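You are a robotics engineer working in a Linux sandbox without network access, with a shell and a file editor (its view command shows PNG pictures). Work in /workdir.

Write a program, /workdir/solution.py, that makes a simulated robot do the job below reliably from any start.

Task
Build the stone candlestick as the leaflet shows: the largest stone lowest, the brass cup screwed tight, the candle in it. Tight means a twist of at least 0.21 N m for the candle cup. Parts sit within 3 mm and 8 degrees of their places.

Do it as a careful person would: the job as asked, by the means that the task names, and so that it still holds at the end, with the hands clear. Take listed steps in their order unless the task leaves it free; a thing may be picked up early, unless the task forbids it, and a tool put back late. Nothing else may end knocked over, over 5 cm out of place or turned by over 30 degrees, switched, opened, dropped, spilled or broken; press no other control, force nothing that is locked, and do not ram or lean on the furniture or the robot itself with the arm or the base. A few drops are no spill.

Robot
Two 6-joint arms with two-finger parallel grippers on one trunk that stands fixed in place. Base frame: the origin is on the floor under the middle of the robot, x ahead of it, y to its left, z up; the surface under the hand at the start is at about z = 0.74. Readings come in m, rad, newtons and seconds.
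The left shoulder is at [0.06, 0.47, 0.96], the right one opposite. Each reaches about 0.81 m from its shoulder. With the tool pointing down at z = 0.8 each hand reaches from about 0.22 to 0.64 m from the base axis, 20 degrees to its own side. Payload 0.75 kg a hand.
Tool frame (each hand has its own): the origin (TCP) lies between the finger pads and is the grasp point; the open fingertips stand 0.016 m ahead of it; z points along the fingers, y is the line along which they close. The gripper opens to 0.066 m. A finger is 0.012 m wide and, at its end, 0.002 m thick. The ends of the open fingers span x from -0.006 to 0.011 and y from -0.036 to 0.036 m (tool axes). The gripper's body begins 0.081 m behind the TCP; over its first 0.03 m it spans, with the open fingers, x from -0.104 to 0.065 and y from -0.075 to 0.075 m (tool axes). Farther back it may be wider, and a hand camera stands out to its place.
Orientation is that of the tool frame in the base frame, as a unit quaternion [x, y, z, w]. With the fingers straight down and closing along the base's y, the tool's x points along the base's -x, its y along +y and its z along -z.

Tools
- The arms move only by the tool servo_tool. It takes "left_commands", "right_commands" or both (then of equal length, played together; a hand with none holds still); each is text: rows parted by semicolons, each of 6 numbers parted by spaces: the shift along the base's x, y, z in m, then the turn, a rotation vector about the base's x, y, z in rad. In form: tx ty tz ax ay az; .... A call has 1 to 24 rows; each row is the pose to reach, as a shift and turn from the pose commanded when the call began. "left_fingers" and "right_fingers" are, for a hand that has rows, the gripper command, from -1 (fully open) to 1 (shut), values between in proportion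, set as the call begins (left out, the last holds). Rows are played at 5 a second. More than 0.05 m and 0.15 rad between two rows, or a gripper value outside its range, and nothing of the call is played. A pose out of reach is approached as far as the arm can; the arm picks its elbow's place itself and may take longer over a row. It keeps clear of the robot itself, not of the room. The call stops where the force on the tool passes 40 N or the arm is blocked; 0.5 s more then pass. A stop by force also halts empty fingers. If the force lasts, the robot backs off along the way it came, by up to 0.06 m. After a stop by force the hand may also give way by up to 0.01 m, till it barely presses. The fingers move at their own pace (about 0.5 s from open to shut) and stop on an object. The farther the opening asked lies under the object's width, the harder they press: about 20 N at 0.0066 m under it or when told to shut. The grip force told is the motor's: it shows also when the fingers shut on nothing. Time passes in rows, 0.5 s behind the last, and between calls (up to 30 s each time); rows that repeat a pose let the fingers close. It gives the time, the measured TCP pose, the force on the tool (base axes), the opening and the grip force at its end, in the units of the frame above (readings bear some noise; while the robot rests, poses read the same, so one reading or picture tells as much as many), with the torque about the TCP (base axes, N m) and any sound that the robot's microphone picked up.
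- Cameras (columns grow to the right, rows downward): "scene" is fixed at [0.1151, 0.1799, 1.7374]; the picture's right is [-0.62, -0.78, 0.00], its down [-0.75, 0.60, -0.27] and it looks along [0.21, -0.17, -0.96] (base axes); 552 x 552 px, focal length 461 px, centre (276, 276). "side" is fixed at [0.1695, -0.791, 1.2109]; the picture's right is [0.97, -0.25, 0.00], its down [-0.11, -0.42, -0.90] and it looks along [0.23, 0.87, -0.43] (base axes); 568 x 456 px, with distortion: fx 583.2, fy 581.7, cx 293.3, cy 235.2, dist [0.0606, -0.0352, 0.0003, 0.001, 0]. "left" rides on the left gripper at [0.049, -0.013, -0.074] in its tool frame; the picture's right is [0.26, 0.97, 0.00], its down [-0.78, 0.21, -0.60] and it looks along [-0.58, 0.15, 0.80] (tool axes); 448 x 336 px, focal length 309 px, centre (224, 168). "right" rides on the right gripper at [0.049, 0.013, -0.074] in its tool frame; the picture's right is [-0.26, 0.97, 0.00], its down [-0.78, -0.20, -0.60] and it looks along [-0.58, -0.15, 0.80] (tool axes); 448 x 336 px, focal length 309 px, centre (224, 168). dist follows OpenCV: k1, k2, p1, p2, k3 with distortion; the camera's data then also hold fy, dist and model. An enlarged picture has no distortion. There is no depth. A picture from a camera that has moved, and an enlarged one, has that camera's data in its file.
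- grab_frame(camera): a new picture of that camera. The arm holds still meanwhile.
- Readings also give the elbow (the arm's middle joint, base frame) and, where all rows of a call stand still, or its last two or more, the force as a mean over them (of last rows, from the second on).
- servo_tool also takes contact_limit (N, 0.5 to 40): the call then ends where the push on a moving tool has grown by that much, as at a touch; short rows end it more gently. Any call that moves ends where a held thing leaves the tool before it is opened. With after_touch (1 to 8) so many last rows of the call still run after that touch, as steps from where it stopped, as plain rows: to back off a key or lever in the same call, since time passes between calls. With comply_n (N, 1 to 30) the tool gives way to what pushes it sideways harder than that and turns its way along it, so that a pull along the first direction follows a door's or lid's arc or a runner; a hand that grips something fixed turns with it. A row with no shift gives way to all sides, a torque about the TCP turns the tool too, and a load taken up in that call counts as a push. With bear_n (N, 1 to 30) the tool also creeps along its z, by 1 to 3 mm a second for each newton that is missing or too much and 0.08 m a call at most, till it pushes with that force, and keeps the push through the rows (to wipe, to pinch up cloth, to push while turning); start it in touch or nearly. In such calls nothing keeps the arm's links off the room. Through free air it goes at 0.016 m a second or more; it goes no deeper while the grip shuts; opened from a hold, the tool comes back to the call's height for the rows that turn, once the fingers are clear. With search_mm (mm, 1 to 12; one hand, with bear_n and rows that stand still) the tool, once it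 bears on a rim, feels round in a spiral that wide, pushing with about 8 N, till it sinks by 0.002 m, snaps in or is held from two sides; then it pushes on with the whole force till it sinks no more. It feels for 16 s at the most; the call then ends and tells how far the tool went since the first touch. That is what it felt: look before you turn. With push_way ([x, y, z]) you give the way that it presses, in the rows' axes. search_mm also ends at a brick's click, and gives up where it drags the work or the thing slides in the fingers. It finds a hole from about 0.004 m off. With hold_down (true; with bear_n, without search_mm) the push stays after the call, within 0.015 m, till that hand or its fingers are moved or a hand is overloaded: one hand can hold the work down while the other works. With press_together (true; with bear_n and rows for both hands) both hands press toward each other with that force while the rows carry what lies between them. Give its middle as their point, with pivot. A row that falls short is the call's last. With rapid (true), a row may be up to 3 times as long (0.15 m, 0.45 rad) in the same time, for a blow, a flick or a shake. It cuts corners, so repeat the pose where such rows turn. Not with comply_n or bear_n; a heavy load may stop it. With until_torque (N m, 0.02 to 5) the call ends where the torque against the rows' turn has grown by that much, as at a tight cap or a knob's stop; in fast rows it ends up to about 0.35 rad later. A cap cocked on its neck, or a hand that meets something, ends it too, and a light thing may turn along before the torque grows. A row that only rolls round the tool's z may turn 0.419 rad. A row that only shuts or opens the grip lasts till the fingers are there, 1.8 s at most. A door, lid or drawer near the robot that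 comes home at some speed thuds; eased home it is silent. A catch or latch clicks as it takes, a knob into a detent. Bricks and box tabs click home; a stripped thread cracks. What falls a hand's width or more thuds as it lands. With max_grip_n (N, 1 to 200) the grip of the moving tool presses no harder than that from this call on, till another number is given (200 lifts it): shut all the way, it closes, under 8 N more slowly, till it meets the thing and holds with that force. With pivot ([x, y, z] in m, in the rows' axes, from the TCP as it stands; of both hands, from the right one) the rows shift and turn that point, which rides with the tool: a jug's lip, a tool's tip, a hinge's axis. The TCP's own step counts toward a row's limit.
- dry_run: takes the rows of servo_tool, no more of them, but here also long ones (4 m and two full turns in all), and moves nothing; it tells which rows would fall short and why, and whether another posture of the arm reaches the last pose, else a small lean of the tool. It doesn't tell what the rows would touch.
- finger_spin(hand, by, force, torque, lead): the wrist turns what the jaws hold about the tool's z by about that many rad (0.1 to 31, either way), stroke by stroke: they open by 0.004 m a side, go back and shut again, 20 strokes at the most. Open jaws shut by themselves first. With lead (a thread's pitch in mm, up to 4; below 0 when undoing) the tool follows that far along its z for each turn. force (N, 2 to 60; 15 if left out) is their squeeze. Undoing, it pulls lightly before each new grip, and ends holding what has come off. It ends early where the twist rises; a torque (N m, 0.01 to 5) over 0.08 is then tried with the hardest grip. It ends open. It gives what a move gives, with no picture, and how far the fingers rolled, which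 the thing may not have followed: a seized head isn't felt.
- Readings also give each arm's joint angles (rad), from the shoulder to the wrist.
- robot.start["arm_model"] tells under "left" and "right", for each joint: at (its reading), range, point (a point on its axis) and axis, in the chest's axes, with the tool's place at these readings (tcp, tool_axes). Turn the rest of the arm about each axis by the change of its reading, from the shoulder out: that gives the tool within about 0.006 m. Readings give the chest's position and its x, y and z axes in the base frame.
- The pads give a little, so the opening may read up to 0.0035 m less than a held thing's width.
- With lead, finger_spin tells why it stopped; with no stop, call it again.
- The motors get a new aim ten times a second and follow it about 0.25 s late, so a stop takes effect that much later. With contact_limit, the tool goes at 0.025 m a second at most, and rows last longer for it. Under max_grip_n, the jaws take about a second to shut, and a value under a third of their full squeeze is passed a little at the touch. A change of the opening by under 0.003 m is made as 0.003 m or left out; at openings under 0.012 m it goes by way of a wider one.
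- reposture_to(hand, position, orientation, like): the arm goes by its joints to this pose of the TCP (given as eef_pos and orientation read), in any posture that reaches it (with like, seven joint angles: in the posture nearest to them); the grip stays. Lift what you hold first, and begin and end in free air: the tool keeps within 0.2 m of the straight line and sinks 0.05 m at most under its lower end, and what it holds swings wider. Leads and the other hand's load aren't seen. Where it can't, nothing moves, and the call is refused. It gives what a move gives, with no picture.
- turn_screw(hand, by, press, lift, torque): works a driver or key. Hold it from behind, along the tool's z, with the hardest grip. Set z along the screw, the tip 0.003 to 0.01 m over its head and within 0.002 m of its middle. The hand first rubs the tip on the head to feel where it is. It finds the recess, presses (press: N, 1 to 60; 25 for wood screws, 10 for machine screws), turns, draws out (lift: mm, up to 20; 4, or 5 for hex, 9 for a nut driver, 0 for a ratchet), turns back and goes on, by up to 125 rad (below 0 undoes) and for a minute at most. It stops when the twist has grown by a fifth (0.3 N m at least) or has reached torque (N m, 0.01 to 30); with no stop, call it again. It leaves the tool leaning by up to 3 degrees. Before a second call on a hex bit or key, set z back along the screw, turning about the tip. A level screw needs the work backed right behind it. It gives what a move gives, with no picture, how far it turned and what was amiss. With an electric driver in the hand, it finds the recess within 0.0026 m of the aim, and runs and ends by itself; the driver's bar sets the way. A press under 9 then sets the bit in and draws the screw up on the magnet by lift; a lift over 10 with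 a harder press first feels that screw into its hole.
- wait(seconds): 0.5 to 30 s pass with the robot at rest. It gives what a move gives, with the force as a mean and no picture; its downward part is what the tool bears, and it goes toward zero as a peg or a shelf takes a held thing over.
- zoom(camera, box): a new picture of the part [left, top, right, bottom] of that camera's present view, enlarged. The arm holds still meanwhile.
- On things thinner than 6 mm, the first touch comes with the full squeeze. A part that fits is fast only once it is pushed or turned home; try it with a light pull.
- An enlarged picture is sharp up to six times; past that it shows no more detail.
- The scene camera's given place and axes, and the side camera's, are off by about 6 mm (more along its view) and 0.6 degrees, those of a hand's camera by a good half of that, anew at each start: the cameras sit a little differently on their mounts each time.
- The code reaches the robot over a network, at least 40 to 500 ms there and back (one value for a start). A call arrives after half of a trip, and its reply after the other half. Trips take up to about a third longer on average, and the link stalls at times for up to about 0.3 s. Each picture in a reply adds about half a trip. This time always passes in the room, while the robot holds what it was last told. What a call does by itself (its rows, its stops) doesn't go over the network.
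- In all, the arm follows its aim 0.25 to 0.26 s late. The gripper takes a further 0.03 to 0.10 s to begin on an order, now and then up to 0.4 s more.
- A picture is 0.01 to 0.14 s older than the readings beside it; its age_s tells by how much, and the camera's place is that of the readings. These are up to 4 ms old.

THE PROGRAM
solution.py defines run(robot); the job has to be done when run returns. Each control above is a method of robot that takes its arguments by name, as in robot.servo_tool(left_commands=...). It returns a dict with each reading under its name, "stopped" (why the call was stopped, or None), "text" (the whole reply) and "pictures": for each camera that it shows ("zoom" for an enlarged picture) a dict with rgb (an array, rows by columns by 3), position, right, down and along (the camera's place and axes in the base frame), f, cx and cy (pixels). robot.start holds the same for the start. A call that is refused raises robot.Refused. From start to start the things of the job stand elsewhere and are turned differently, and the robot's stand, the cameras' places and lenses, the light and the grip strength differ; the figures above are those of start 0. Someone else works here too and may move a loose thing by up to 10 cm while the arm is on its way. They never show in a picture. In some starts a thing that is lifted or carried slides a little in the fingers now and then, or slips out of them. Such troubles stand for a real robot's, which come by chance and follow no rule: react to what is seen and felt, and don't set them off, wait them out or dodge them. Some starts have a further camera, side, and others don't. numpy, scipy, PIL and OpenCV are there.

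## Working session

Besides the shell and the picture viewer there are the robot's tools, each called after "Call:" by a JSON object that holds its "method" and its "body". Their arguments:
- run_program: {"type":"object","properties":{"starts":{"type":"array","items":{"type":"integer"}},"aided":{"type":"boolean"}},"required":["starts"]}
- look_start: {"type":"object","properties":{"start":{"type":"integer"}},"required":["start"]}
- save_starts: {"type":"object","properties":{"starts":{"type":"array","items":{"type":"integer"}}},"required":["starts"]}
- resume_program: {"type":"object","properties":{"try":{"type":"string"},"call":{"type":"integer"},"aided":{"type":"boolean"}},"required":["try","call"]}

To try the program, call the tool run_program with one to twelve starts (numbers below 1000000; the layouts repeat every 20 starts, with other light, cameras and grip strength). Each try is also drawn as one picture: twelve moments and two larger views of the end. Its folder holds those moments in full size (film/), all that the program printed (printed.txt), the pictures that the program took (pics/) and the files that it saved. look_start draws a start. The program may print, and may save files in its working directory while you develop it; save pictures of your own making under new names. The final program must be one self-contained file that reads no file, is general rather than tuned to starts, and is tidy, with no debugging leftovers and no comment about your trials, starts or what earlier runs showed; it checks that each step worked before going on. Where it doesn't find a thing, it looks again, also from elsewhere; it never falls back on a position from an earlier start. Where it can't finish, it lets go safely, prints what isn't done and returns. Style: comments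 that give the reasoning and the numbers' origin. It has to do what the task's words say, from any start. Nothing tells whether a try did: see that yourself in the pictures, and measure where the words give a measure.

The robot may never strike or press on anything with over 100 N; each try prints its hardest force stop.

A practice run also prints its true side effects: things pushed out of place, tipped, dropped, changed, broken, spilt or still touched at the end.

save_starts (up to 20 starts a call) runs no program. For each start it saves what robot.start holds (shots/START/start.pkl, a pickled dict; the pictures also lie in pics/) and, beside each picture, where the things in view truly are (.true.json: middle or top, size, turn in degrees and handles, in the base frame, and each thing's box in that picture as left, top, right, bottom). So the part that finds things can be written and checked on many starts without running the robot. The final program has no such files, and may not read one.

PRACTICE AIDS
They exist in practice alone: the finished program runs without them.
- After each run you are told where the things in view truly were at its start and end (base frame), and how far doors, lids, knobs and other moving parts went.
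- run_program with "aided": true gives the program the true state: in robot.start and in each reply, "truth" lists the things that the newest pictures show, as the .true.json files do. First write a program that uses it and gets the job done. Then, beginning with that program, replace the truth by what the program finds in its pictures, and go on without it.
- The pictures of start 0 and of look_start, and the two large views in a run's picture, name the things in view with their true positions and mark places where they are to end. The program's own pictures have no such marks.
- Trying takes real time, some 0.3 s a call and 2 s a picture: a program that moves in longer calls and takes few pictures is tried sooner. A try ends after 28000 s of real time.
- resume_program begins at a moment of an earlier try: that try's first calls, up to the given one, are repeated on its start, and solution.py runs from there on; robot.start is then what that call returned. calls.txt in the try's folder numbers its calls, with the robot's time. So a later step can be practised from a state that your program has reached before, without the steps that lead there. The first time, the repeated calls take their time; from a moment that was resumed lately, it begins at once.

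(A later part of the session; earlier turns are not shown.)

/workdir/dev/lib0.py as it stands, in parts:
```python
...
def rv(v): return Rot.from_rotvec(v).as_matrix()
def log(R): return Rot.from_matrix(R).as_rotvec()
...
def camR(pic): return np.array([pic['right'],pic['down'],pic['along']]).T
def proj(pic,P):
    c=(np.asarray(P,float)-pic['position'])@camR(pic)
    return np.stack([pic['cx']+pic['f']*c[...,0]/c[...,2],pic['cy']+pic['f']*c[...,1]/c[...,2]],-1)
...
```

View /tmp/a.png

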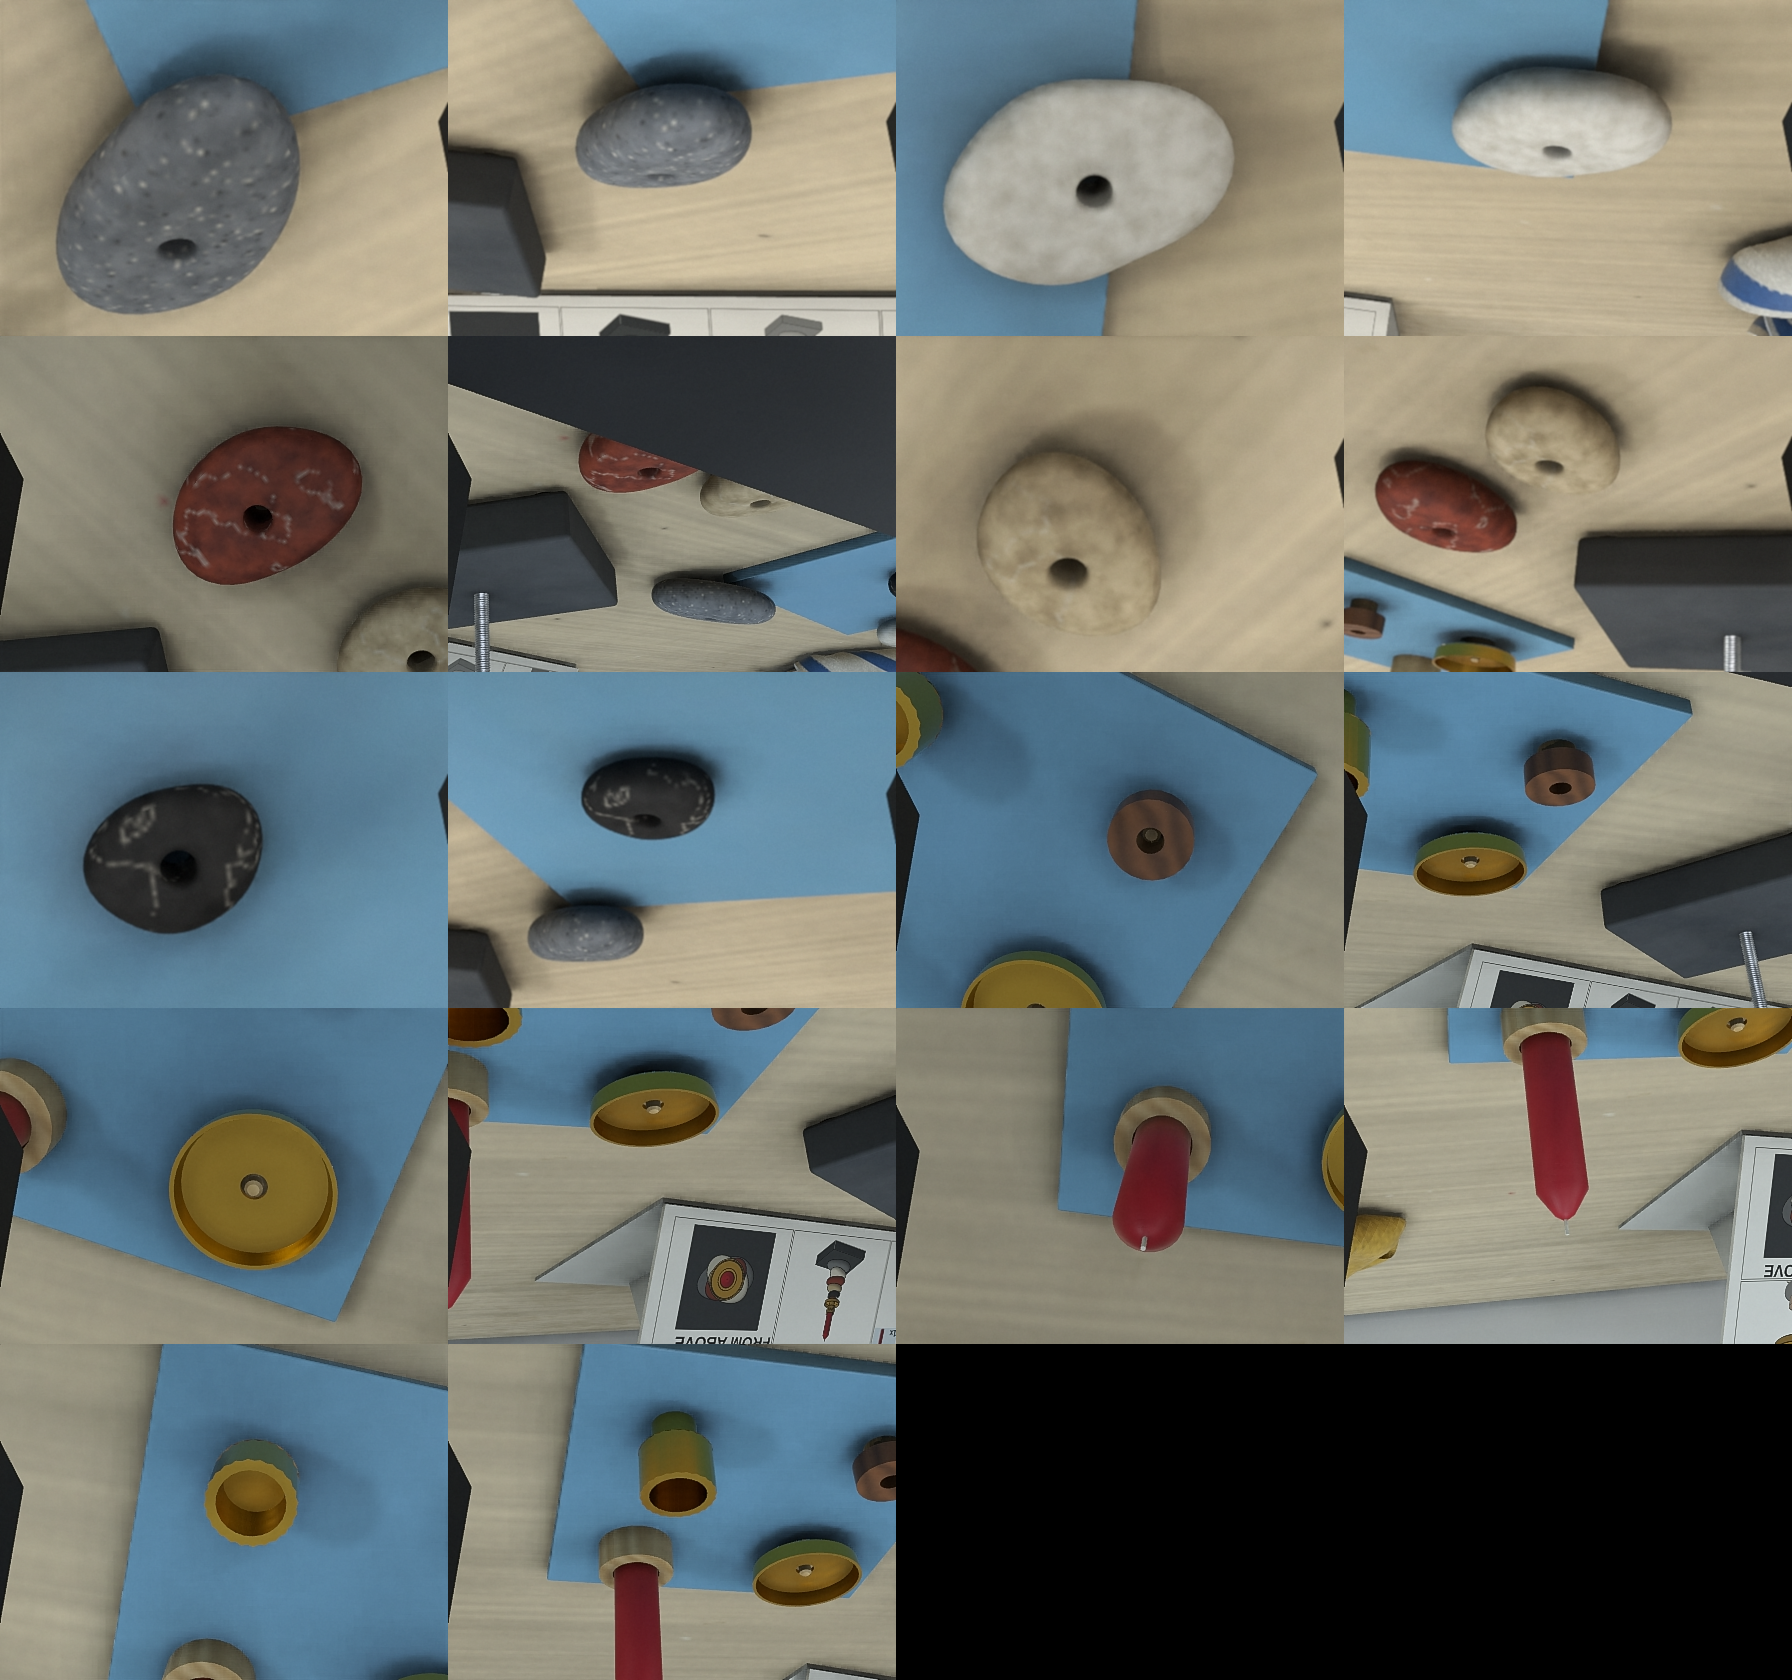

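View /tmp/b.png

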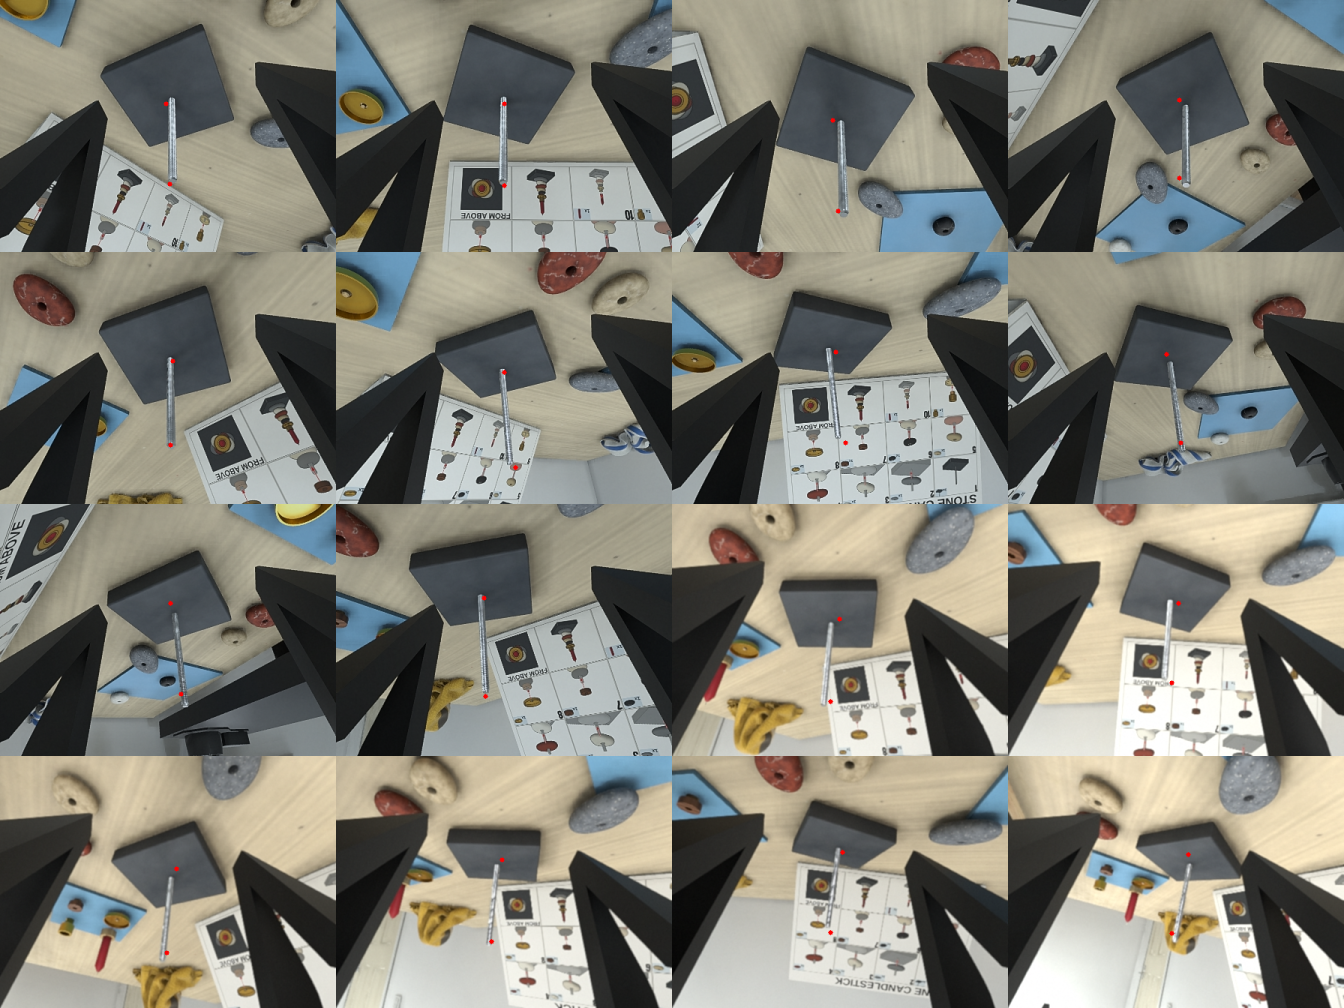

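```bash
cd /workdir; cat > dev/fit0.py <<'E'
from lib0 import *
import cv2
from scipy.optimize import least_squares
def unit(v): return v/np.linalg.norm(v,axis=-1,keepdims=True)
def sample(img,uv):
    uv=(uv-0.5).astype(np.float32); sh=uv.shape[:-1]
    uv=uv.reshape(sh[0],-1,2)
    return cv2.remap(img,uv[...,0],uv[...,1],cv2.INTER_LINEAR,borderMode=cv2.BORDER_REPLICATE).reshape(sh+img.shape[2:])
def plinth(eye,half=0.065,H=0.026,rho=0.002,rr=0.004,top=0.152):
    X=[];N=[];G=[]
    h=np.array([half-rho,half-rho,H/2-rho]); c=np.array([0,0,H/2]); e=eye-c
    for a in range(3):
        b,d=[i for i in range(3) if i!=a]
        for sb in(-1,1):
            for sd in(-1,1):
                if (sb*e[b]>h[b]+rho)==(sd*e[d]>h[d]+rho): continue
                t=np.linspace(-0.93,0.93,24 if a<2 else 4); P=np.zeros((len(t),3)); P[:,a]=t*h[a];P[:,b]=sb*h[b];P[:,d]=sd*h[d]
                n=unit(np.cross(np.eye(3)[a],P-e)); n*=np.sign((n*P).sum(1))[:,None]
                X.append(P+c+rho*n);N.append(n);G+=[0 if (a<2 and sd>0) else (1 if a<2 else 2)]*len(t)
    z=np.linspace(H+0.004,top-0.004,30); P=np.c_[0*z,0*z,z]; n=unit(np.cross([0,0,1],P-eye))
    for s in(-1,1): X.append(P+s*rr*n);N.append(s*n);G+=[3]*len(z)
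    return np.vstack(X),np.vstack(N),np.array(G)
def pr(pic,C,Rc,X):
    c=(X-C)@Rc; return np.stack([pic['cx']+pic['f']*c[...,0]/c[...,2],pic['cy']+pic['f']*c[...,1]/c[...,2]],-1)
def edges(img,uv,n,reach,pol):
    s=np.arange(-reach-1,reach+1.01,0.5); t=np.c_[-n[:,1],n[:,0]]
    prof=sum(sample(img,uv[:,None]+n[:,None]*s[None,:,None]+t[:,None]*k) for k in(-1,0,1))/3
    g=prof[:,2:]-prof[:,:-2]; s=s[1:-1]
    sc=np.where(pol[:,None]!=0,g.mean(2)*pol[:,None],np.linalg.norm(g,axis=2)/1.7)
    w=sc*np.exp(-0.5*(s/reach)**2); k=np.clip(w.argmax(1),1,len(s)-2); i=np.arange(len(k))
    a,b,c=sc[i,k-1],sc[i,k],sc[i,k+1]
    off=np.clip(0.5*(a-c)/np.minimum(a-2*b+c,-1e-6),-1,1)
    return s[k]+0.5*off,b
def fitcam(pic,Rm,pm,geo={},C=None,Rc=None):
    img=cv2.GaussianBlur(pic['rgb'].astype(np.float32),(0,0),0.7)
    first=C is None
    if first: C=Rm.T@(pic['position']-pm); Rc=Rm.T@camR(pic)
    def cur():
        X,N,G=plinth(C,**geo); uv=pr(pic,C,Rc,X); n=unit(pr(pic,C,Rc,X+1e-4*N)-uv); return X,G,uv,n
    if first:
        X,G,uv,n=cur(); g=cv2.GaussianBlur(np.log(img.mean(2)+10),(0,0),2.5); gr=np.dstack([cv2.Sobel(g,cv2.CV_32F,1,0),cv2.Sobel(g,cv2.CV_32F,0,1)])
        sh=np.stack(np.meshgrid(np.arange(-36,37,2.),np.arange(-36,37,2.)),-1).reshape(-1,2)
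        m=G<3; sc=np.clip((sample(gr,uv[m][None]+sh[:,None])*n[m]).sum(2),-0.5,0.8).mean(1); d=sh[sc.argmax()]
        Rc=Rc@rv([d[1]/pic['f'],-d[0]/pic['f'],0])
    for reach in((8,6,4,3,2,2) if first else (2,2)):
        X,G,uv,n=cur(); off,st=edges(img,uv,n,reach,np.where(G<3,1,0)); tg=uv+n*off[:,None]
        ok=(st>4)&(uv>3).all(1)&(uv<[445,333]).all(1); w=np.where(G==3,0.5,1)[ok]
        f=lambda x:((pr(pic,C+x[:3],rv(x[3:])@Rc,X[ok])-tg[ok])*n[ok]).sum(1)*w
        x=least_squares(f,np.zeros(6),loss='cauchy',f_scale=reach/6,x_scale=[.001]*3+[.005]*3).x
        res=f(x)/w; C=C+x[:3]; Rc=rv(x[3:])@Rc
    return C,Rc,dict(X=X[ok],G=G[ok],tg=tg[ok],n=n[ok],res=res)
E
cat > dev/t1.py <<'E'
from fit0 import *
np.set_printoptions(precision=2,suppress=True,linewidth=200)
A=pickle.load(open('runs/004_start10/log.pkl','rb'))
L=[e for e in A if e['kind']=='pic' and e['tag']=='plinth']
Rm=rv([0,0,np.radians(-128)]); pm=np.array([0.447,-0.103,0.74])
for geo in [dict(H=H,rho=rho) for H in (0.024,0.025,0.026,0.028) for rho in (0.001,0.002,0.003)]:
    rs=[];G=[]
    for e in L:
        C,Rc,d=fitcam(e['pic'],Rm,pm,geo); rs.append(d['res']);G.append(d['G'])
    rs=np.concatenate(rs);G=np.concatenate(G); print(geo,np.median(np.abs(rs)),[round(np.median(rs[G==g]),2) for g in range(4)])
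E
PYTHONPATH=dev python3 dev/t1.py
```

```text
Traceback (most recent call last):
  File "/workdir/dev/t1.py", line 1, in <module>
    from fit0 import *
  File "/workdir/dev/fit0.py", line 2, in <module>
    import cv2
ModuleNotFoundError: No module named 'cv2'
```

```bash
cd /workdir; echo $PYTHONPATH; time python3 dev/t1.py
```

```text
{'H': 0.024, 'rho': 0.001} 0.10203840915509835 [np.float64(-0.02), np.float64(-0.01), np.float64(0.5), np.float64(0.26)]
{'H': 0.024, 'rho': 0.002} 0.10962197321489114 [np.float64(-0.02), np.float64(-0.02), np.float64(0.55), np.float64(0.28)]
{'H': 0.024, 'rho': 0.003} 0.1398676428671352 [np.float64(-0.02), np.float64(-0.03), np.float64(0.51), np.float64(0.29)]
{'H': 0.025, 'rho': 0.001} 0.11437444884332194 [np.float64(-0.01), np.float64(-0.01), np.float64(0.18), np.float64(0.27)]
{'H': 0.025, 'rho': 0.002} 0.09701014084687937 [np.float64(-0.02), np.float64(-0.01), np.float64(0.26), np.float64(0.27)]
{'H': 0.025, 'rho': 0.003} 0.10658276304784312 [np.float64(-0.02), np.float64(-0.02), np.float64(0.29), np.float64(0.27)]
{'H': 0.026, 'rho': 0.001} 0.1430209957314723 [np.float64(0.0), np.float64(0.0), np.float64(0.04), np.float64(0.24)]
{'H': 0.026, 'rho': 0.002} 0.10699126449221197 [np.float64(-0.0), np.float64(0.01), np.float64(0.06), np.float64(0.25)]
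{'H': 0.026, 'rho': 0.003} 0.087421016974536 [np.float64(-0.01), np.float64(-0.0), np.float64(0.1), np.float64(0.25)]
{'H': 0.028, 'rho': 0.001} 0.22216285979086053 [np.float64(-0.0), np.float64(0.03), np.float64(-0.23), np.float64(0.27)]
{'H': 0.028, 'rho': 0.002} 0.18706069635697312 [np.float64(0.0), np.float64(0.03), np.float64(-0.21), np.float64(0.29)]
{'H': 0.028, 'rho': 0.003} 0.14764486686863382 [np.float64(0.0), np.float64(0.03), np.float64(-0.18), np.float64(0.26)]
real	0m9.881s
user	0m9.265s
sys	0m0.943s
```

```bash
cd /workdir; cat > dev/t2.py <<'E'
from fit0 import *
np.set_printoptions(precision=2,suppress=True,linewidth=220)
A=pickle.load(open('runs/004_start10/log.pkl','rb'))
L=[e for e in A if e['kind']=='pic' and e['tag'] in('plinth','hyst')]
Rm=rv([0,0,np.radians(-128)]); pm=np.array([0.447,-0.103,0.74])
geo=dict(H=0.026,rho=0.003)
for i,e in enumerate(L):
    C,Rc,d=fitcam(e['pic'],Rm,pm,geo); e['C']=Rm@C+pm; e['Rc']=Rm@Rc; e['d']=d
    pic=e['pic']; dR=e['Rc']@camR(pic).T
    tp=e['C']+dR@(e['p']-pic['position'])
    tip=np.array([0.447,-0.103,0.892]); seen=pic['position']+dR.T@(tip-e['C'])
    if e['side']=='right' or e['tag']=='plinth': print(e['side'][0],e['tag'][0],'dTCP',(tp-e['p'])*1000,'dR',np.degrees(log(dR)),'tipseen',(seen-tip)*1000,'cmd-p',(e['cp']-e['p'])*1000,'q',np.round(e['q']*1000).astype(int) ,round(np.median(abs(d['res'])),2))
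pickle.dump(L,open('/tmp/fit.pkl','wb'))
E
python3 dev/t2.py
```

```text
r p dTCP [ 1.16 -0.22 -7.  ] dR [-0.73 -3.21  0.35] tipseen [-3.68  0.34  2.47] cmd-p [-1.16  0.54 -7.46] q [ 813  267 1599   23 1253   68] 0.1
r p dTCP [-1.67  0.73 -7.46] dR [-0.95 -3.41  0.3 ] tipseen [-1.36 -0.51  0.55] cmd-p [ 1.4   2.53 -0.22] q [ 969  485 1265  -26 1386 1012] 0.06
r p dTCP [ 3.79  0.91 -6.18] dR [-0.86 -2.27  0.42] tipseen [-4.13 -0.66  6.64] cmd-p [ 1.41  0.07 11.22] q [ 621  380 1497   30 1318 -932] 0.06
r p dTCP [ 4.14  3.5  -6.27] dR [-1.17 -1.58  0.03] tipseen [-5.47 -2.46  9.67] cmd-p [ 1.35  0.72 -0.44] q [  538   552  1133    37  1440 -1717] 0.06
r p dTCP [-3.85  3.58 -7.53] dR [-1.65 -3.2  -0.46] tipseen [ 2.28 -1.89  1.31] cmd-p [-0.35  1.72  0.3 ] q [ 949  916  515    2 1747 1691] 0.06
r p dTCP [ 0.76  2.39 -5.2 ] dR [-0.14 -2.47  1.28] tipseen [ 1.39 -6.01 -1.6 ] cmd-p [ 1.51  2.58 11.54] q [ 883  -82 2300  -72  565  182] 0.06
r p dTCP [-1.7   4.06 -4.37] dR [ 0.08 -2.95  1.28] tipseen [-0.41 -8.3  -5.19] cmd-p [3.13 5.13 6.98] q [1293  356 1655 -471 1079 1543] 0.1
r p dTCP [ 0.86  0.35 -7.86] dR [-1.53 -1.22  0.51] tipseen [ 0.44 -0.32 11.94] cmd-p [5.22 0.87 5.62] q [  286   162  1916   466  1033 -1487] 0.08
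r p dTCP [ 1.38  3.89 -8.73] dR [-1.92 -0.84 -0.17] tipseen [-1.96 -3.94 15.49] cmd-p [ 4.05 -0.27  9.06] q [  250   747   986   394  1566 -2025] 0.08
r p dTCP [-2.53  1.99 -5.54] dR [-0.83 -3.53 -0.18] tipseen [ 2.07 -1.45 -2.69] cmd-p [-12.19  22.25   9.61] q [1175 1119  267 -391 1848 1641] 0.11
r h dTCP [ 1.1  -0.33 -7.42] dR [-0.74 -3.21  0.5 ] tipseen [-2.22 -0.17  2.64] cmd-p [-9.15 19.5  17.25] q [ 826  330 1581   14 1269   84] 0.09
r h dTCP [ 1.31 -0.33 -7.39] dR [-0.73 -3.16  0.53] tipseen [-2.38 -0.22  2.79] cmd-p [-8.55 20.6  16.95] q [ 822  330 1581   14 1269   80] 0.09
r h dTCP [ 1.3  -0.42 -7.19] dR [-0.75 -3.15  0.5 ] tipseen [-2.44 -0.02  2.71] cmd-p [-8.35 21.4  16.05] q [ 817  330 1576   14 1272   77] 0.11
r h dTCP [ 1.08 -0.58 -7.33] dR [-0.74 -3.13  0.5 ] tipseen [-2.34  0.17  3.02] cmd-p [-8.65 21.6  13.95] q [ 813  330 1569   14 1276   72] 0.09
r h dTCP [ 1.38 -0.44 -7.14] dR [-0.76 -3.14  0.48] tipseen [-2.76  0.15  2.96] cmd-p [-8.65 21.8  11.85] q [ 810  330 1562   14 1279   68] 0.08
r h dTCP [ 1.08 -0.47 -7.35] dR [-0.76 -3.13  0.46] tipseen [-2.55  0.22  3.26] cmd-p [-8.15 21.1  10.05] q [ 808  330 1557   14 1281   66] 0.09
r h dTCP [ 1.04 -0.48 -7.36] dR [-0.74 -3.14  0.46] tipseen [-2.59  0.2   3.24] cmd-p [-10.45  21.     9.55] q [ 806  330 1555   16 1281   66] 0.08
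r h dTCP [ 1.51 -0.4  -7.23] dR [-0.81 -3.11  0.47] tipseen [-3.04  0.17  3.19] cmd-p [-11.25  20.1    9.75] q [ 810  330 1555   16 1281   66] 0.08
r h dTCP [ 1.41 -0.36 -7.24] dR [-0.75 -3.14  0.47] tipseen [-2.88  0.08  3.  ] cmd-p [-11.85  20.2   10.75] q [ 813  328 1559   16 1281   70] 0.08
r h dTCP [ 1.35 -0.47 -7.28] dR [-0.74 -3.17  0.47] tipseen [-2.78  0.12  2.86] cmd-p [-11.55  20.2   12.35] q [ 817  328 1566   16 1279   73] 0.1
r h dTCP [ 1.33 -0.42 -7.07] dR [-0.73 -3.12  0.5 ] tipseen [-2.59 -0.01  2.63] cmd-p [-11.95  20.8   13.85] q [ 819  328 1573   16 1278   75] 0.08
r h dTCP [ 1.07 -0.53 -7.32] dR [-0.72 -3.14  0.52] tipseen [-2.16  0.03  2.69] cmd-p [-11.45  21.1   16.45] q [ 822  328 1583   16 1272   79] 0.07
r h dTCP [ 1.47 -0.4  -7.14] dR [-0.71 -3.19  0.53] tipseen [-2.58 -0.19  2.35] cmd-p [-11.75  20.5   16.85] q [ 827  326 1585   16 1272   82] 0.09
r h dTCP [ 1.25 -0.27 -7.25] dR [-0.72 -3.2   0.54] tipseen [-2.34 -0.33  2.31] cmd-p [-11.25  21.3   17.15] q [ 829  319 1595   16 1269   84] 0.1
r h dTCP [ 1.39 -0.3  -7.3 ] dR [-0.71 -3.18  0.54] tipseen [-2.45 -0.3   2.38] cmd-p [-9.05 21.4  17.15] q [ 829  319 1597   16 1267   84] 0.11
r h dTCP [ 1.41 -0.34 -7.29] dR [-0.71 -3.18  0.55] tipseen [-2.49 -0.29  2.36] cmd-p [-7.15 21.2  16.75] q [ 829  318 1597   16 1267   84] 0.09
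r h dTCP [ 1.51 -0.55 -7.38] dR [-0.73 -3.15  0.53] tipseen [-2.7   0.01  2.6 ] cmd-p [-8.45 22.8  15.15] q [ 827  318 1592   16 1267   84] 0.08
r h dTCP [ 1.24 -0.26 -7.36] dR [-0.72 -3.17  0.5 ] tipseen [-2.62 -0.2   2.55] cmd-p [-9.55 22.7  12.45] q [ 829  318 1583   16 1271   84] 0.09
r h dTCP [ 1.11 -0.38 -7.22] dR [-0.73 -3.17  0.48] tipseen [-2.65 -0.03  2.42] cmd-p [-9.95 23.   10.75] q [ 833  318 1576   16 1271   87] 0.08
r h dTCP [ 1.62 -0.67 -7.34] dR [-0.72 -3.16  0.49] tipseen [-3.23  0.31  2.57] cmd-p [-10.15  23.1    8.55] q [ 834  318 1569   16 1276   89] 0.08
r h dTCP [ 1.51 -0.22 -7.29] dR [-0.7  -3.16  0.44] tipseen [-3.32 -0.06  2.46] cmd-p [-10.05  22.9    6.55] q [ 838  318 1562   16 1278   93] 0.09
r h dTCP [ 1.43 -0.35 -7.11] dR [-0.69 -3.17  0.43] tipseen [-3.36  0.1   2.25] cmd-p [-10.05  22.8    4.85] q [ 841  318 1553   16 1281   96] 0.08
r h dTCP [ 1.44 -0.3  -7.13] dR [-0.69 -3.15  0.43] tipseen [-3.35  0.08  2.3 ] cmd-p [-10.15  20.6    4.65] q [ 841  319 1553   16 1283   96] 0.09
r h dTCP [ 1.39 -0.45 -7.12] dR [-0.65 -3.18  0.45] tipseen [-3.35  0.16  2.26] cmd-p [-10.95  19.1    4.65] q [ 840  319 1553   16 1283   96] 0.08
r h dTCP [ 1.2  -0.1  -7.17] dR [-0.71 -3.18  0.42] tipseen [-3.07 -0.1   2.31] cmd-p [-10.35  18.5    5.95] q [ 838  319 1557   16 1283   96] 0.08
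r h dTCP [ 1.35 -0.5  -7.27] dR [-0.69 -3.15  0.45] tipseen [-3.03  0.16  2.51] cmd-p [-10.55  18.6    7.85] q [ 834  319 1564   16 1279   93] 0.09
r h dTCP [ 1.3  -0.39 -7.53] dR [-0.69 -3.17  0.49] tipseen [-2.83 -0.01  2.77] cmd-p [-10.85  18.5   10.15] q [ 831  319 1571   16 1276   87] 0.08
r h dTCP [ 1.2  -0.31 -7.31] dR [-0.74 -3.22  0.5 ] tipseen [-2.6  -0.13  2.49] cmd-p [-10.25  18.9   12.45] q [ 827  319 1580   16 1274   86] 0.09
r h dTCP [ 1.15 -0.19 -7.05] dR [-0.75 -3.16  0.5 ] tipseen [-2.4  -0.25  2.36] cmd-p [-10.65  20.    14.95] q [ 822  319 1590   16 1269   80] 0.12
r h dTCP [ 1.39 -0.48 -7.2 ] dR [-0.72 -3.15  0.53] tipseen [-2.52 -0.01  2.57] cmd-p [-10.75  19.    15.35] q [ 820  319 1592   16 1269   79] 0.1
r h dTCP [ 1.43 -0.5  -7.22] dR [-0.7  -3.15  0.53] tipseen [-2.55 -0.04  2.55] cmd-p [-10.65  21.2   15.35] q [ 820  318 1592   16 1269   79] 0.09
r h dTCP [ 1.17 -0.31 -7.29] dR [-0.76 -3.2   0.51] tipseen [-2.33 -0.16  2.55] cmd-p [-10.55  23.1   15.15] q [ 820  318 1592   16 1269   79] 0.11
r h dTCP [ 1.41 -0.49 -7.19] dR [-0.72 -3.16  0.55] tipseen [-2.6  -0.05  2.46] cmd-p [-9.75 22.5  16.75] q [ 824  318 1592   16 1271   79] 0.09
r h dTCP [ 0.84 -0.56 -7.55] dR [-0.71 -3.24  0.49] tipseen [-2.19  0.12  2.65] cmd-p [-9.45 22.3  17.25] q [ 824  316 1587   16 1278   79] 0.08
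r h dTCP [ 1.28 -0.41 -7.42] dR [-0.76 -3.14  0.5 ] tipseen [-2.63  0.01  2.74] cmd-p [-9.35 22.3  18.35] q [ 824  316 1585   16 1283   79] 0.08
r h dTCP [ 1.21 -0.48 -7.27] dR [-0.74 -3.21  0.47] tipseen [-2.77  0.14  2.48] cmd-p [-9.65 21.9  17.75] q [ 824  316 1576   16 1292   79] 0.09
r h dTCP [ 1.19 -0.21 -7.39] dR [-0.77 -3.22  0.46] tipseen [-2.81 -0.05  2.57] cmd-p [-9.95 22.2  18.35] q [ 824  316 1573   16 1297   79] 0.08
r h dTCP [ 1.32 -0.43 -7.28] dR [-0.76 -3.2   0.47] tipseen [-2.95  0.12  2.51] cmd-p [-9.75 22.4  19.85] q [ 824  314 1571   16 1300   79] 0.09
r h dTCP [ 1.51 -0.48 -7.47] dR [-0.77 -3.19  0.47] tipseen [-3.18  0.18  2.76] cmd-p [-9.85 21.7  17.15] q [ 824  314 1569   16 1302   79] 0.08
r h dTCP [ 1.22 -0.22 -7.17] dR [-0.74 -3.2   0.47] tipseen [-2.93 -0.06  2.43] cmd-p [-10.45  21.2   15.05] q [ 824  314 1569   16 1297   79] 0.1
r h dTCP [ 1.44 -0.37 -7.3 ] dR [-0.74 -3.16  0.46] tipseen [-3.11  0.09  2.62] cmd-p [-10.95  20.6   12.85] q [ 824  314 1569   16 1293   79] 0.08
r h dTCP [ 1.14 -0.44 -7.32] dR [-0.7  -3.15  0.48] tipseen [-2.81  0.08  2.65] cmd-p [-11.55  19.8   11.25] q [ 824  314 1571   16 1288   79] 0.09
r h dTCP [ 1.05 -0.37 -7.33] dR [-0.73 -3.16  0.47] tipseen [-2.77  0.03  2.71] cmd-p [-11.75  19.5    9.35] q [ 824  312 1571   16 1285   80] 0.09
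r h dTCP [ 1.17 -0.39 -7.45] dR [-0.72 -3.19  0.48] tipseen [-2.78  0.04  2.74] cmd-p [-11.45  19.5    8.75] q [ 824  312 1576   16 1276   80] 0.11
r h dTCP [ 1.25 -0.22 -7.18] dR [-0.69 -3.12  0.48] tipseen [-2.73 -0.21  2.56] cmd-p [-11.25  20.2    8.35] q [ 824  312 1583   16 1271   80] 0.08
r h dTCP [ 1.02 -0.54 -7.47] dR [-0.69 -3.17  0.51] tipseen [-2.43  0.08  2.76] cmd-p [-11.15  19.8    7.85] q [ 824  312 1588   16 1264   80] 0.09
r h dTCP [ 1.01 -0.5  -7.51] dR [-0.69 -3.16  0.51] tipseen [-2.37  0.05  2.79] cmd-p [-11.15  19.9   10.05] q [ 824  312 1588   16 1262   80] 0.09
r h dTCP [ 1.28 -0.37 -7.33] dR [-0.72 -3.14  0.49] tipseen [-2.65 -0.    2.65] cmd-p [-10.85  20.6   12.05] q [ 824  312 1588   16 1265   80] 0.07
l p dTCP [ 3.23  6.26 -2.77] dR [ 1.89 -0.66 -0.02] tipseen [-3.55 -7.41  6.16] cmd-p [ 1.72 -5.65 -5.44] q [1054  339 1573  -19  942   99] 0.13
l p dTCP [ 2.34  4.98 -0.84] dR [ 1.54 -1.26  0.44] tipseen [-3.98 -7.79 -1.4 ] cmd-p [-0.02 -3.24 -6.79] q [1279  553 1183 -250 1180  838] 0.07
l p dTCP [ 2.41  5.4  -1.83] dR [ 2.27 -0.18 -0.18] tipseen [-1.98 -6.52  8.92] cmd-p [2.1  1.27 3.07] q [ 824  401 1475  218 1040 -661] 0.08
l p dTCP [ 2.1   5.37 -2.85] dR [ 1.64 -0.44 -0.38] tipseen [-0.69 -3.98  6.94] cmd-p [ 1.12 -2.2   3.27] q [1121  150 2129 -403  298  508] 0.18
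l p dTCP [2.43 4.28 1.6 ] dR [ 0.84 -1.34  0.  ] tipseen [-2.52 -4.32 -5.79] cmd-p [ 0.38 -5.03 -6.64] q [1470  421 1698 -759  791 1449] 0.13
l p dTCP [-1.64  4.56 -2.53] dR [ 1.71  0.67 -1.29] tipseen [ 7.05 -2.42 10.91] cmd-p [ 5.89 -1.2  -7.65] q [  653   211  2007   801   628 -1328] 0.11
```

Call:
{"method": "run_program", "body": {"starts": [13,14,15,6], "aided": true}}

```text
start 13: the program ran to its end; ended at 136 s after 115 calls; force stops 0; side effects: none; picture: runs/005_start13/film.png
truly, at the start (base frame, m): slate plinth middle [0.513, -0.047, 0.816], turned 48.0 degrees; drilled stone middle [0.558, 0.249, 0.759], turned -3.0 degrees; drilled stone middle [0.449, 0.366, 0.759], turned -112.0 degrees; drilled stone middle [0.344, 0.258, 0.758], turned -160.0 degrees; drilled stone middle [0.362, 0.116, 0.753], turned -135.0 degrees; drilled stone middle [0.47, 0.274, 0.757], turned -77.0 degrees; wooden collar middle [0.401, -0.226, 0.761], turned 100.0 degrees; drip dish middle [0.486, -0.216, 0.76], turned 100.0 degrees; candle middle [0.506, -0.298, 0.798], turned 100.0 degrees; candle cup middle [0.417, -0.315, 0.765], turned 100.0 degrees; stone board middle [0.439, 0.258, 0.744], turned -92.0 degrees; fittings board middle [0.454, -0.262, 0.752], turned -80.0 degrees
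truly, at the end (base frame, m): slate plinth middle [0.462, -0.097, 0.816], turned 59.0 degrees; drilled stone middle [0.558, 0.249, 0.759], turned -3.0 degrees; drilled stone middle [0.449, 0.366, 0.759], turned -112.0 degrees; drilled stone middle [0.344, 0.258, 0.758], turned -160.0 degrees; drilled stone middle [0.362, 0.116, 0.753], turned -135.0 degrees; drilled stone middle [0.47, 0.274, 0.757], turned -77.0 degrees; wooden collar middle [0.401, -0.239, 0.761], turned 98.0 degrees; drip dish middle [0.485, -0.231, 0.76], turned 98.0 degrees; candle middle [0.502, -0.316, 0.798], turned 98.0 degrees; candle cup middle [0.412, -0.328, 0.765], turned 98.0 degrees; fittings board middle [0.451, -0.277, 0.752], turned -82.0 degrees; stone board middle [0.439, 0.258, 0.744], turned -92.0 degrees; leaflet middle [0.801, -0.043, 0.873], turned -107.0 degrees
[ 0.00407101 -0.00721579 -0.0037551 ] [ 0.51769389  1.64672755 -0.80007307]
time_s: 123.2
left_eef_pos: [0.2994, 0.3486, 1.0517]
left_orientation: [-0.001, 1.0, -0.004, 0.001]
left_contact_force: [1.2, -0.9, 0.8]
left_mean force: [1.24, -0.38, -0.13]
left_ft_torque: [0.0, -0.03, 0.04]
left_finger_gap: 0.0661
left_gripper_force: 0.0
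left_joint angles: [0.464, -0.302, 0.0, 1.915, 0.007, 1.525, 0.464]
left_elbow: [0.0311, 0.484, 1.2639]
right_eef_pos: [0.5074, -0.0353, 0.8086]
right_orientation: [-0.362, 0.882, 0.105, 0.284]
right_contact_force: [-10.5, -6.6, 3.3]
right_mean force: [-10.95, -8.93, 3.36]
right_ft_torque: [0.19, -0.28, 0.03]
right_finger_gap: 0.0073
right_gripper_force: 33.4
right_joint angles: [0.777, 0.784, 0.0, 1.344, -0.052, 0.401, 0.04]
right_elbow: [0.2409, -0.292, 1.13]
right joints allow a turn about the tool's z of: [2.967, -3.142]
chest position: [-0.0001, 0.0, 0.9601]
chest axes: [[1.0, 0.0, 0.0001], [0.0, 1.0, 0.0], [-0.0001, 0.0, 1.0]]
[ 0.4985 -0.0447  0.8087] [18.9 18.6  1.1]
[ 0.4844 -0.0585  0.8084] [14.7 18.  -0.1]
[ 0.4692 -0.0709  0.8085] [17.6 18.3 -0.5]
[ 0.4543 -0.0854  0.8085] [15.8 17.4  0.2]

start 14: the program ran to its end; ended at 120 s after 115 calls; force stops 0; side effects: none; picture: runs/005_start14/film.png
truly, at the start (base frame, m): slate plinth middle [0.485, 0.002, 0.816], turned 56.0 degrees; drilled stone middle [0.512, 0.167, 0.76], turned -110.0 degrees; drilled stone middle [0.47, 0.342, 0.759], turned -4.0 degrees; drilled stone middle [0.376, 0.161, 0.758], turned 173.0 degrees; drilled stone middle [0.321, 0.317, 0.757], turned -58.0 degrees; drilled stone middle [0.473, 0.255, 0.757], turned 17.0 degrees; wooden collar middle [0.421, -0.231, 0.761], turned 94.0 degrees; drip dish middle [0.506, -0.231, 0.76], turned 94.0 degrees; candle middle [0.517, -0.315, 0.798], turned 94.0 degrees; candle cup middle [0.442, -0.284, 0.765], turned 80.0 degrees; stone board middle [0.423, 0.254, 0.744], turned -87.0 degrees; fittings board middle [0.469, -0.273, 0.752], turned -86.0 degrees
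truly, at the end (base frame, m): slate plinth middle [0.433, 0.051, 0.816], turned 56.0 degrees; drilled stone middle [0.505, 0.18, 0.76], turned -112.0 degrees; drilled stone middle [0.47, 0.357, 0.759], turned -7.0 degrees; drilled stone middle [0.369, 0.18, 0.758], turned 171.0 degrees; drilled stone middle [0.32, 0.338, 0.757], turned -60.0 degrees; drilled stone middle [0.469, 0.271, 0.757], turned 14.0 degrees; wooden collar middle [0.421, -0.231, 0.761], turned 94.0 degrees; drip dish middle [0.506, -0.231, 0.76], turned 94.0 degrees; candle middle [0.517, -0.315, 0.798], turned 94.0 degrees; candle cup middle [0.442, -0.284, 0.765], turned 80.0 degrees; stone board middle [0.419, 0.272, 0.744], turned -90.0 degrees; fittings board middle [0.469, -0.273, 0.752], turned -86.0 degrees
[-0.00044554  0.00165187 -0.00372968] [ 3.3253598  -1.93425193 -3.82508536]
time_s: 110.1
left_eef_pos: [0.4884, 0.0006, 0.8094]
left_orientation: [0.347, 0.887, -0.141, 0.27]
left_contact_force: [-11.2, 12.8, 2.6]
left_mean force: [-9.86, 11.71, 2.74]
left_ft_torque: [-0.15, -0.35, -0.1]
left_finger_gap: 0.007
left_gripper_force: 32.9
left_joint angles: [0.826, 0.819, 0.0, 1.274, 0.038, 0.433, 0.051]
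left_elbow: [0.2359, 0.2791, 1.1219]
right_eef_pos: [0.3031, -0.3474, 1.0506]
right_orientation: [-0.007, 1.0, -0.013, -0.016]
right_contact_force: [5.7, 3.2, 0.7]
right_mean force: [5.59, 3.16, 0.47]
right_ft_torque: [0.02, -0.18, 0.01]
right_finger_gap: 0.0659
right_gripper_force: 0.0
right_joint angles: [0.473, -0.258, 0.0, 1.88, -0.009, 1.562, 0.459]
right_elbow: [0.043, -0.4791, 1.265]
left joints allow a turn about the tool's z of: [3.142, -2.967]
chest position: [0.0001, -0.0001, 0.96]
chest axes: [[1.0, 0.0, 0.0], [0.0, 1.0, 0.0], [0.0, 0.0, 1.0]]
[0.4795 0.0102 0.8092] [ 16.8 -18.7  -0.2]
[0.4663 0.0246 0.8089] [ 16.4 -17.1  -1.1]
[0.451  0.0383 0.8087] [ 17.2 -17.7  -0.2]
[0.4366 0.052  0.8087] [ 14.6 -18.4   0.2]

start 15: the program ran to its end; ended at 99 s after 115 calls; force stops 0; side effects: none; picture: runs/005_start15/film.png
truly, at the start (base frame, m): slate plinth middle [0.474, -0.005, 0.816], turned 97.0 degrees; drilled stone middle [0.517, 0.137, 0.752], turned 116.0 degrees; drilled stone middle [0.392, 0.362, 0.757], turned 145.0 degrees; drilled stone middle [0.316, 0.023, 0.75], turned 0.0 degrees; drilled stone middle [0.292, 0.161, 0.757], turned -81.0 degrees; drilled stone middle [0.394, 0.223, 0.757], turned 11.0 degrees; wooden collar middle [0.317, -0.265, 0.761], turned 91.0 degrees; drip dish middle [0.403, -0.269, 0.76], turned 91.0 degrees; candle middle [0.409, -0.354, 0.798], turned 91.0 degrees; candle cup middle [0.319, -0.355, 0.765], turned 91.0 degrees; stone board middle [0.344, 0.227, 0.744], turned -93.0 degrees; fittings board middle [0.363, -0.31, 0.752], turned -89.0 degrees; leaflet middle [0.724, -0.045, 0.873], turned -81.0 degrees
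truly, at the end (base frame, m): slate plinth middle [0.426, -0.056, 0.816], turned 94.0 degrees; drilled stone middle [0.517, 0.137, 0.752], turned 116.0 degrees; drilled stone middle [0.392, 0.362, 0.757], turned 145.0 degrees; drilled stone middle [0.316, 0.023, 0.75], turned 0.0 degrees; drilled stone middle [0.292, 0.161, 0.757], turned -81.0 degrees; drilled stone middle [0.394, 0.223, 0.757], turned 11.0 degrees; wooden collar middle [0.317, -0.265, 0.761], turned 91.0 degrees; drip dish middle [0.403, -0.269, 0.76], turned 91.0 degrees; candle middle [0.409, -0.354, 0.798], turned 91.0 degrees; candle cup middle [0.319, -0.355, 0.765], turned 91.0 degrees; fittings board middle [0.363, -0.31, 0.752], turned -89.0 degrees; leaflet middle [0.724, -0.045, 0.873], turned -81.0 degrees; stone board middle [0.344, 0.227, 0.744], turned -93.0 degrees
[-0.01036427  0.00915525 -0.00192354] [-1.42556934 -1.67272101  1.68811413]
time_s: 90.9
left_eef_pos: [0.298, 0.3492, 1.0746]
left_orientation: [-0.008, 1.0, -0.021, -0.001]
left_contact_force: [2.2, -1.1, 0.3]
left_mean force: [2.07, -1.27, -0.13]
left_ft_torque: [0.0, 0.03, 0.04]
left_finger_gap: 0.0659
left_gripper_force: 0.0
left_joint angles: [0.44, -0.316, 0.0, 1.852, 0.038, 1.588, 0.456]
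left_elbow: [0.0271, 0.4862, 1.2639]
right_eef_pos: [0.4844, -0.0117, 0.8066]
right_orientation: [-0.372, 0.88, 0.131, 0.264]
right_contact_force: [-10.4, -12.4, 2.2]
right_mean force: [-11.2, -12.11, 2.4]
right_ft_torque: [0.33, -0.16, -0.01]
right_finger_gap: 0.007
right_gripper_force: 29.2
right_joint angles: [0.815, 0.796, 0.0, 1.321, 0.065, 0.428, -0.037]
right_elbow: [0.2349, -0.284, 1.127]
right joints allow a turn about the tool's z of: [3.142, -2.967]
chest position: [-0.0002, -0.0001, 0.9601]
chest axes: [[1.0, 0.0, 0.0], [0.0, 1.0, 0.0], [0.0, 0.0, 1.0]]
[ 0.4772 -0.021   0.8065] [19.4 20.6  0. ]
[ 0.4624 -0.0364  0.8063] [18.1 16.9  0.6]
[ 0.4494 -0.0508  0.8061] [16.  18.3 -1.2]
[ 0.4364 -0.065   0.8059] [15.8 14.3 -1.1]

start 6: the program ran to its end; ended at 113 s after 115 calls; force stops 0; side effects: none; picture: runs/005_start6/film.png
truly, at the start (base frame, m): slate plinth middle [0.526, -0.085, 0.816], turned -151.0 degrees; drilled stone middle [0.536, 0.078, 0.752], turned -144.0 degrees; drilled stone middle [0.424, 0.312, 0.759], turned -1.0 degrees; drilled stone middle [0.362, -0.07, 0.75], turned 42.0 degrees; drilled stone middle [0.278, 0.212, 0.757], turned 103.0 degrees; drilled stone middle [0.432, 0.226, 0.757], turned 20.0 degrees; wooden collar middle [0.374, -0.286, 0.761], turned 88.0 degrees; drip dish middle [0.459, -0.294, 0.76], turned 88.0 degrees; candle middle [0.461, -0.379, 0.798], turned 88.0 degrees; candle cup middle [0.359, -0.352, 0.765], turned -121.0 degrees; stone board middle [0.382, 0.221, 0.744], turned -84.0 degrees; fittings board middle [0.417, -0.332, 0.752], turned -92.0 degrees
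truly, at the end (base frame, m): slate plinth middle [0.47, -0.133, 0.816], turned -150.0 degrees; drilled stone middle [0.536, 0.078, 0.752], turned -144.0 degrees; drilled stone middle [0.424, 0.312, 0.759], turned -1.0 degrees; drilled stone middle [0.362, -0.07, 0.75], turned 42.0 degrees; drilled stone middle [0.278, 0.212, 0.757], turned 103.0 degrees; drilled stone middle [0.432, 0.226, 0.757], turned 20.0 degrees; wooden collar middle [0.374, -0.286, 0.761], turned 88.0 degrees; drip dish middle [0.459, -0.294, 0.76], turned 88.0 degrees; candle middle [0.461, -0.379, 0.798], turned 88.0 degrees; candle cup middle [0.359, -0.352, 0.765], turned -121.0 degrees; fittings board middle [0.417, -0.332, 0.752], turned -92.0 degrees; stone board middle [0.382, 0.221, 0.744], turned -84.0 degrees; leaflet middle [0.773, -0.051, 0.873], turned -83.0 degrees
[-0.00692836  0.00170525 -0.00027165] [-1.60309575 -1.98922168  3.7631289 ]
time_s: 103.1
left_eef_pos: [0.2993, 0.3546, 1.0669]
left_orientation: [0.003, 1.0, -0.007, 0.004]
left_contact_force: [1.3, -0.7, -0.1]
left_mean force: [1.83, -0.86, -0.14]
left_ft_torque: [-0.01, -0.01, 0.0]
left_finger_gap: 0.066
left_gripper_force: 0.0
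left_joint angles: [0.442, -0.318, 0.0, 1.878, 0.009, 1.569, 0.436]
left_elbow: [0.0271, 0.486, 1.264]
right_eef_pos: [0.5342, -0.0851, 0.8054]
right_orientation: [-0.287, 0.913, 0.109, 0.27]
right_contact_force: [-9.8, -6.1, 0.8]
right_mean force: [-7.02, -5.16, 1.7]
right_ft_torque: [0.21, -0.38, 0.05]
right_finger_gap: 0.005
right_gripper_force: 26.7
right_joint angles: [0.681, 0.757, 0.0, 1.398, 0.017, 0.394, 0.056]
right_elbow: [0.2541, -0.3129, 1.1371]
right joints allow a turn about the tool's z of: [2.967, -3.142]
chest position: [0.0001, 0.0002, 0.96]
chest axes: [[1.0, 0.0, -0.0001], [0.0, 1.0, -0.0001], [0.0001, 0.0001, 1.0]]
[ 0.5243 -0.0944  0.8048] [17.4 17.   0.6]
[ 0.5094 -0.1063  0.8047] [18.6 15.2  0.1]
[ 0.4931 -0.1201  0.8047] [17.7 16.1  0. ]
[ 0.4785 -0.1327  0.8043] [17.2 14.4 -0.4]
```

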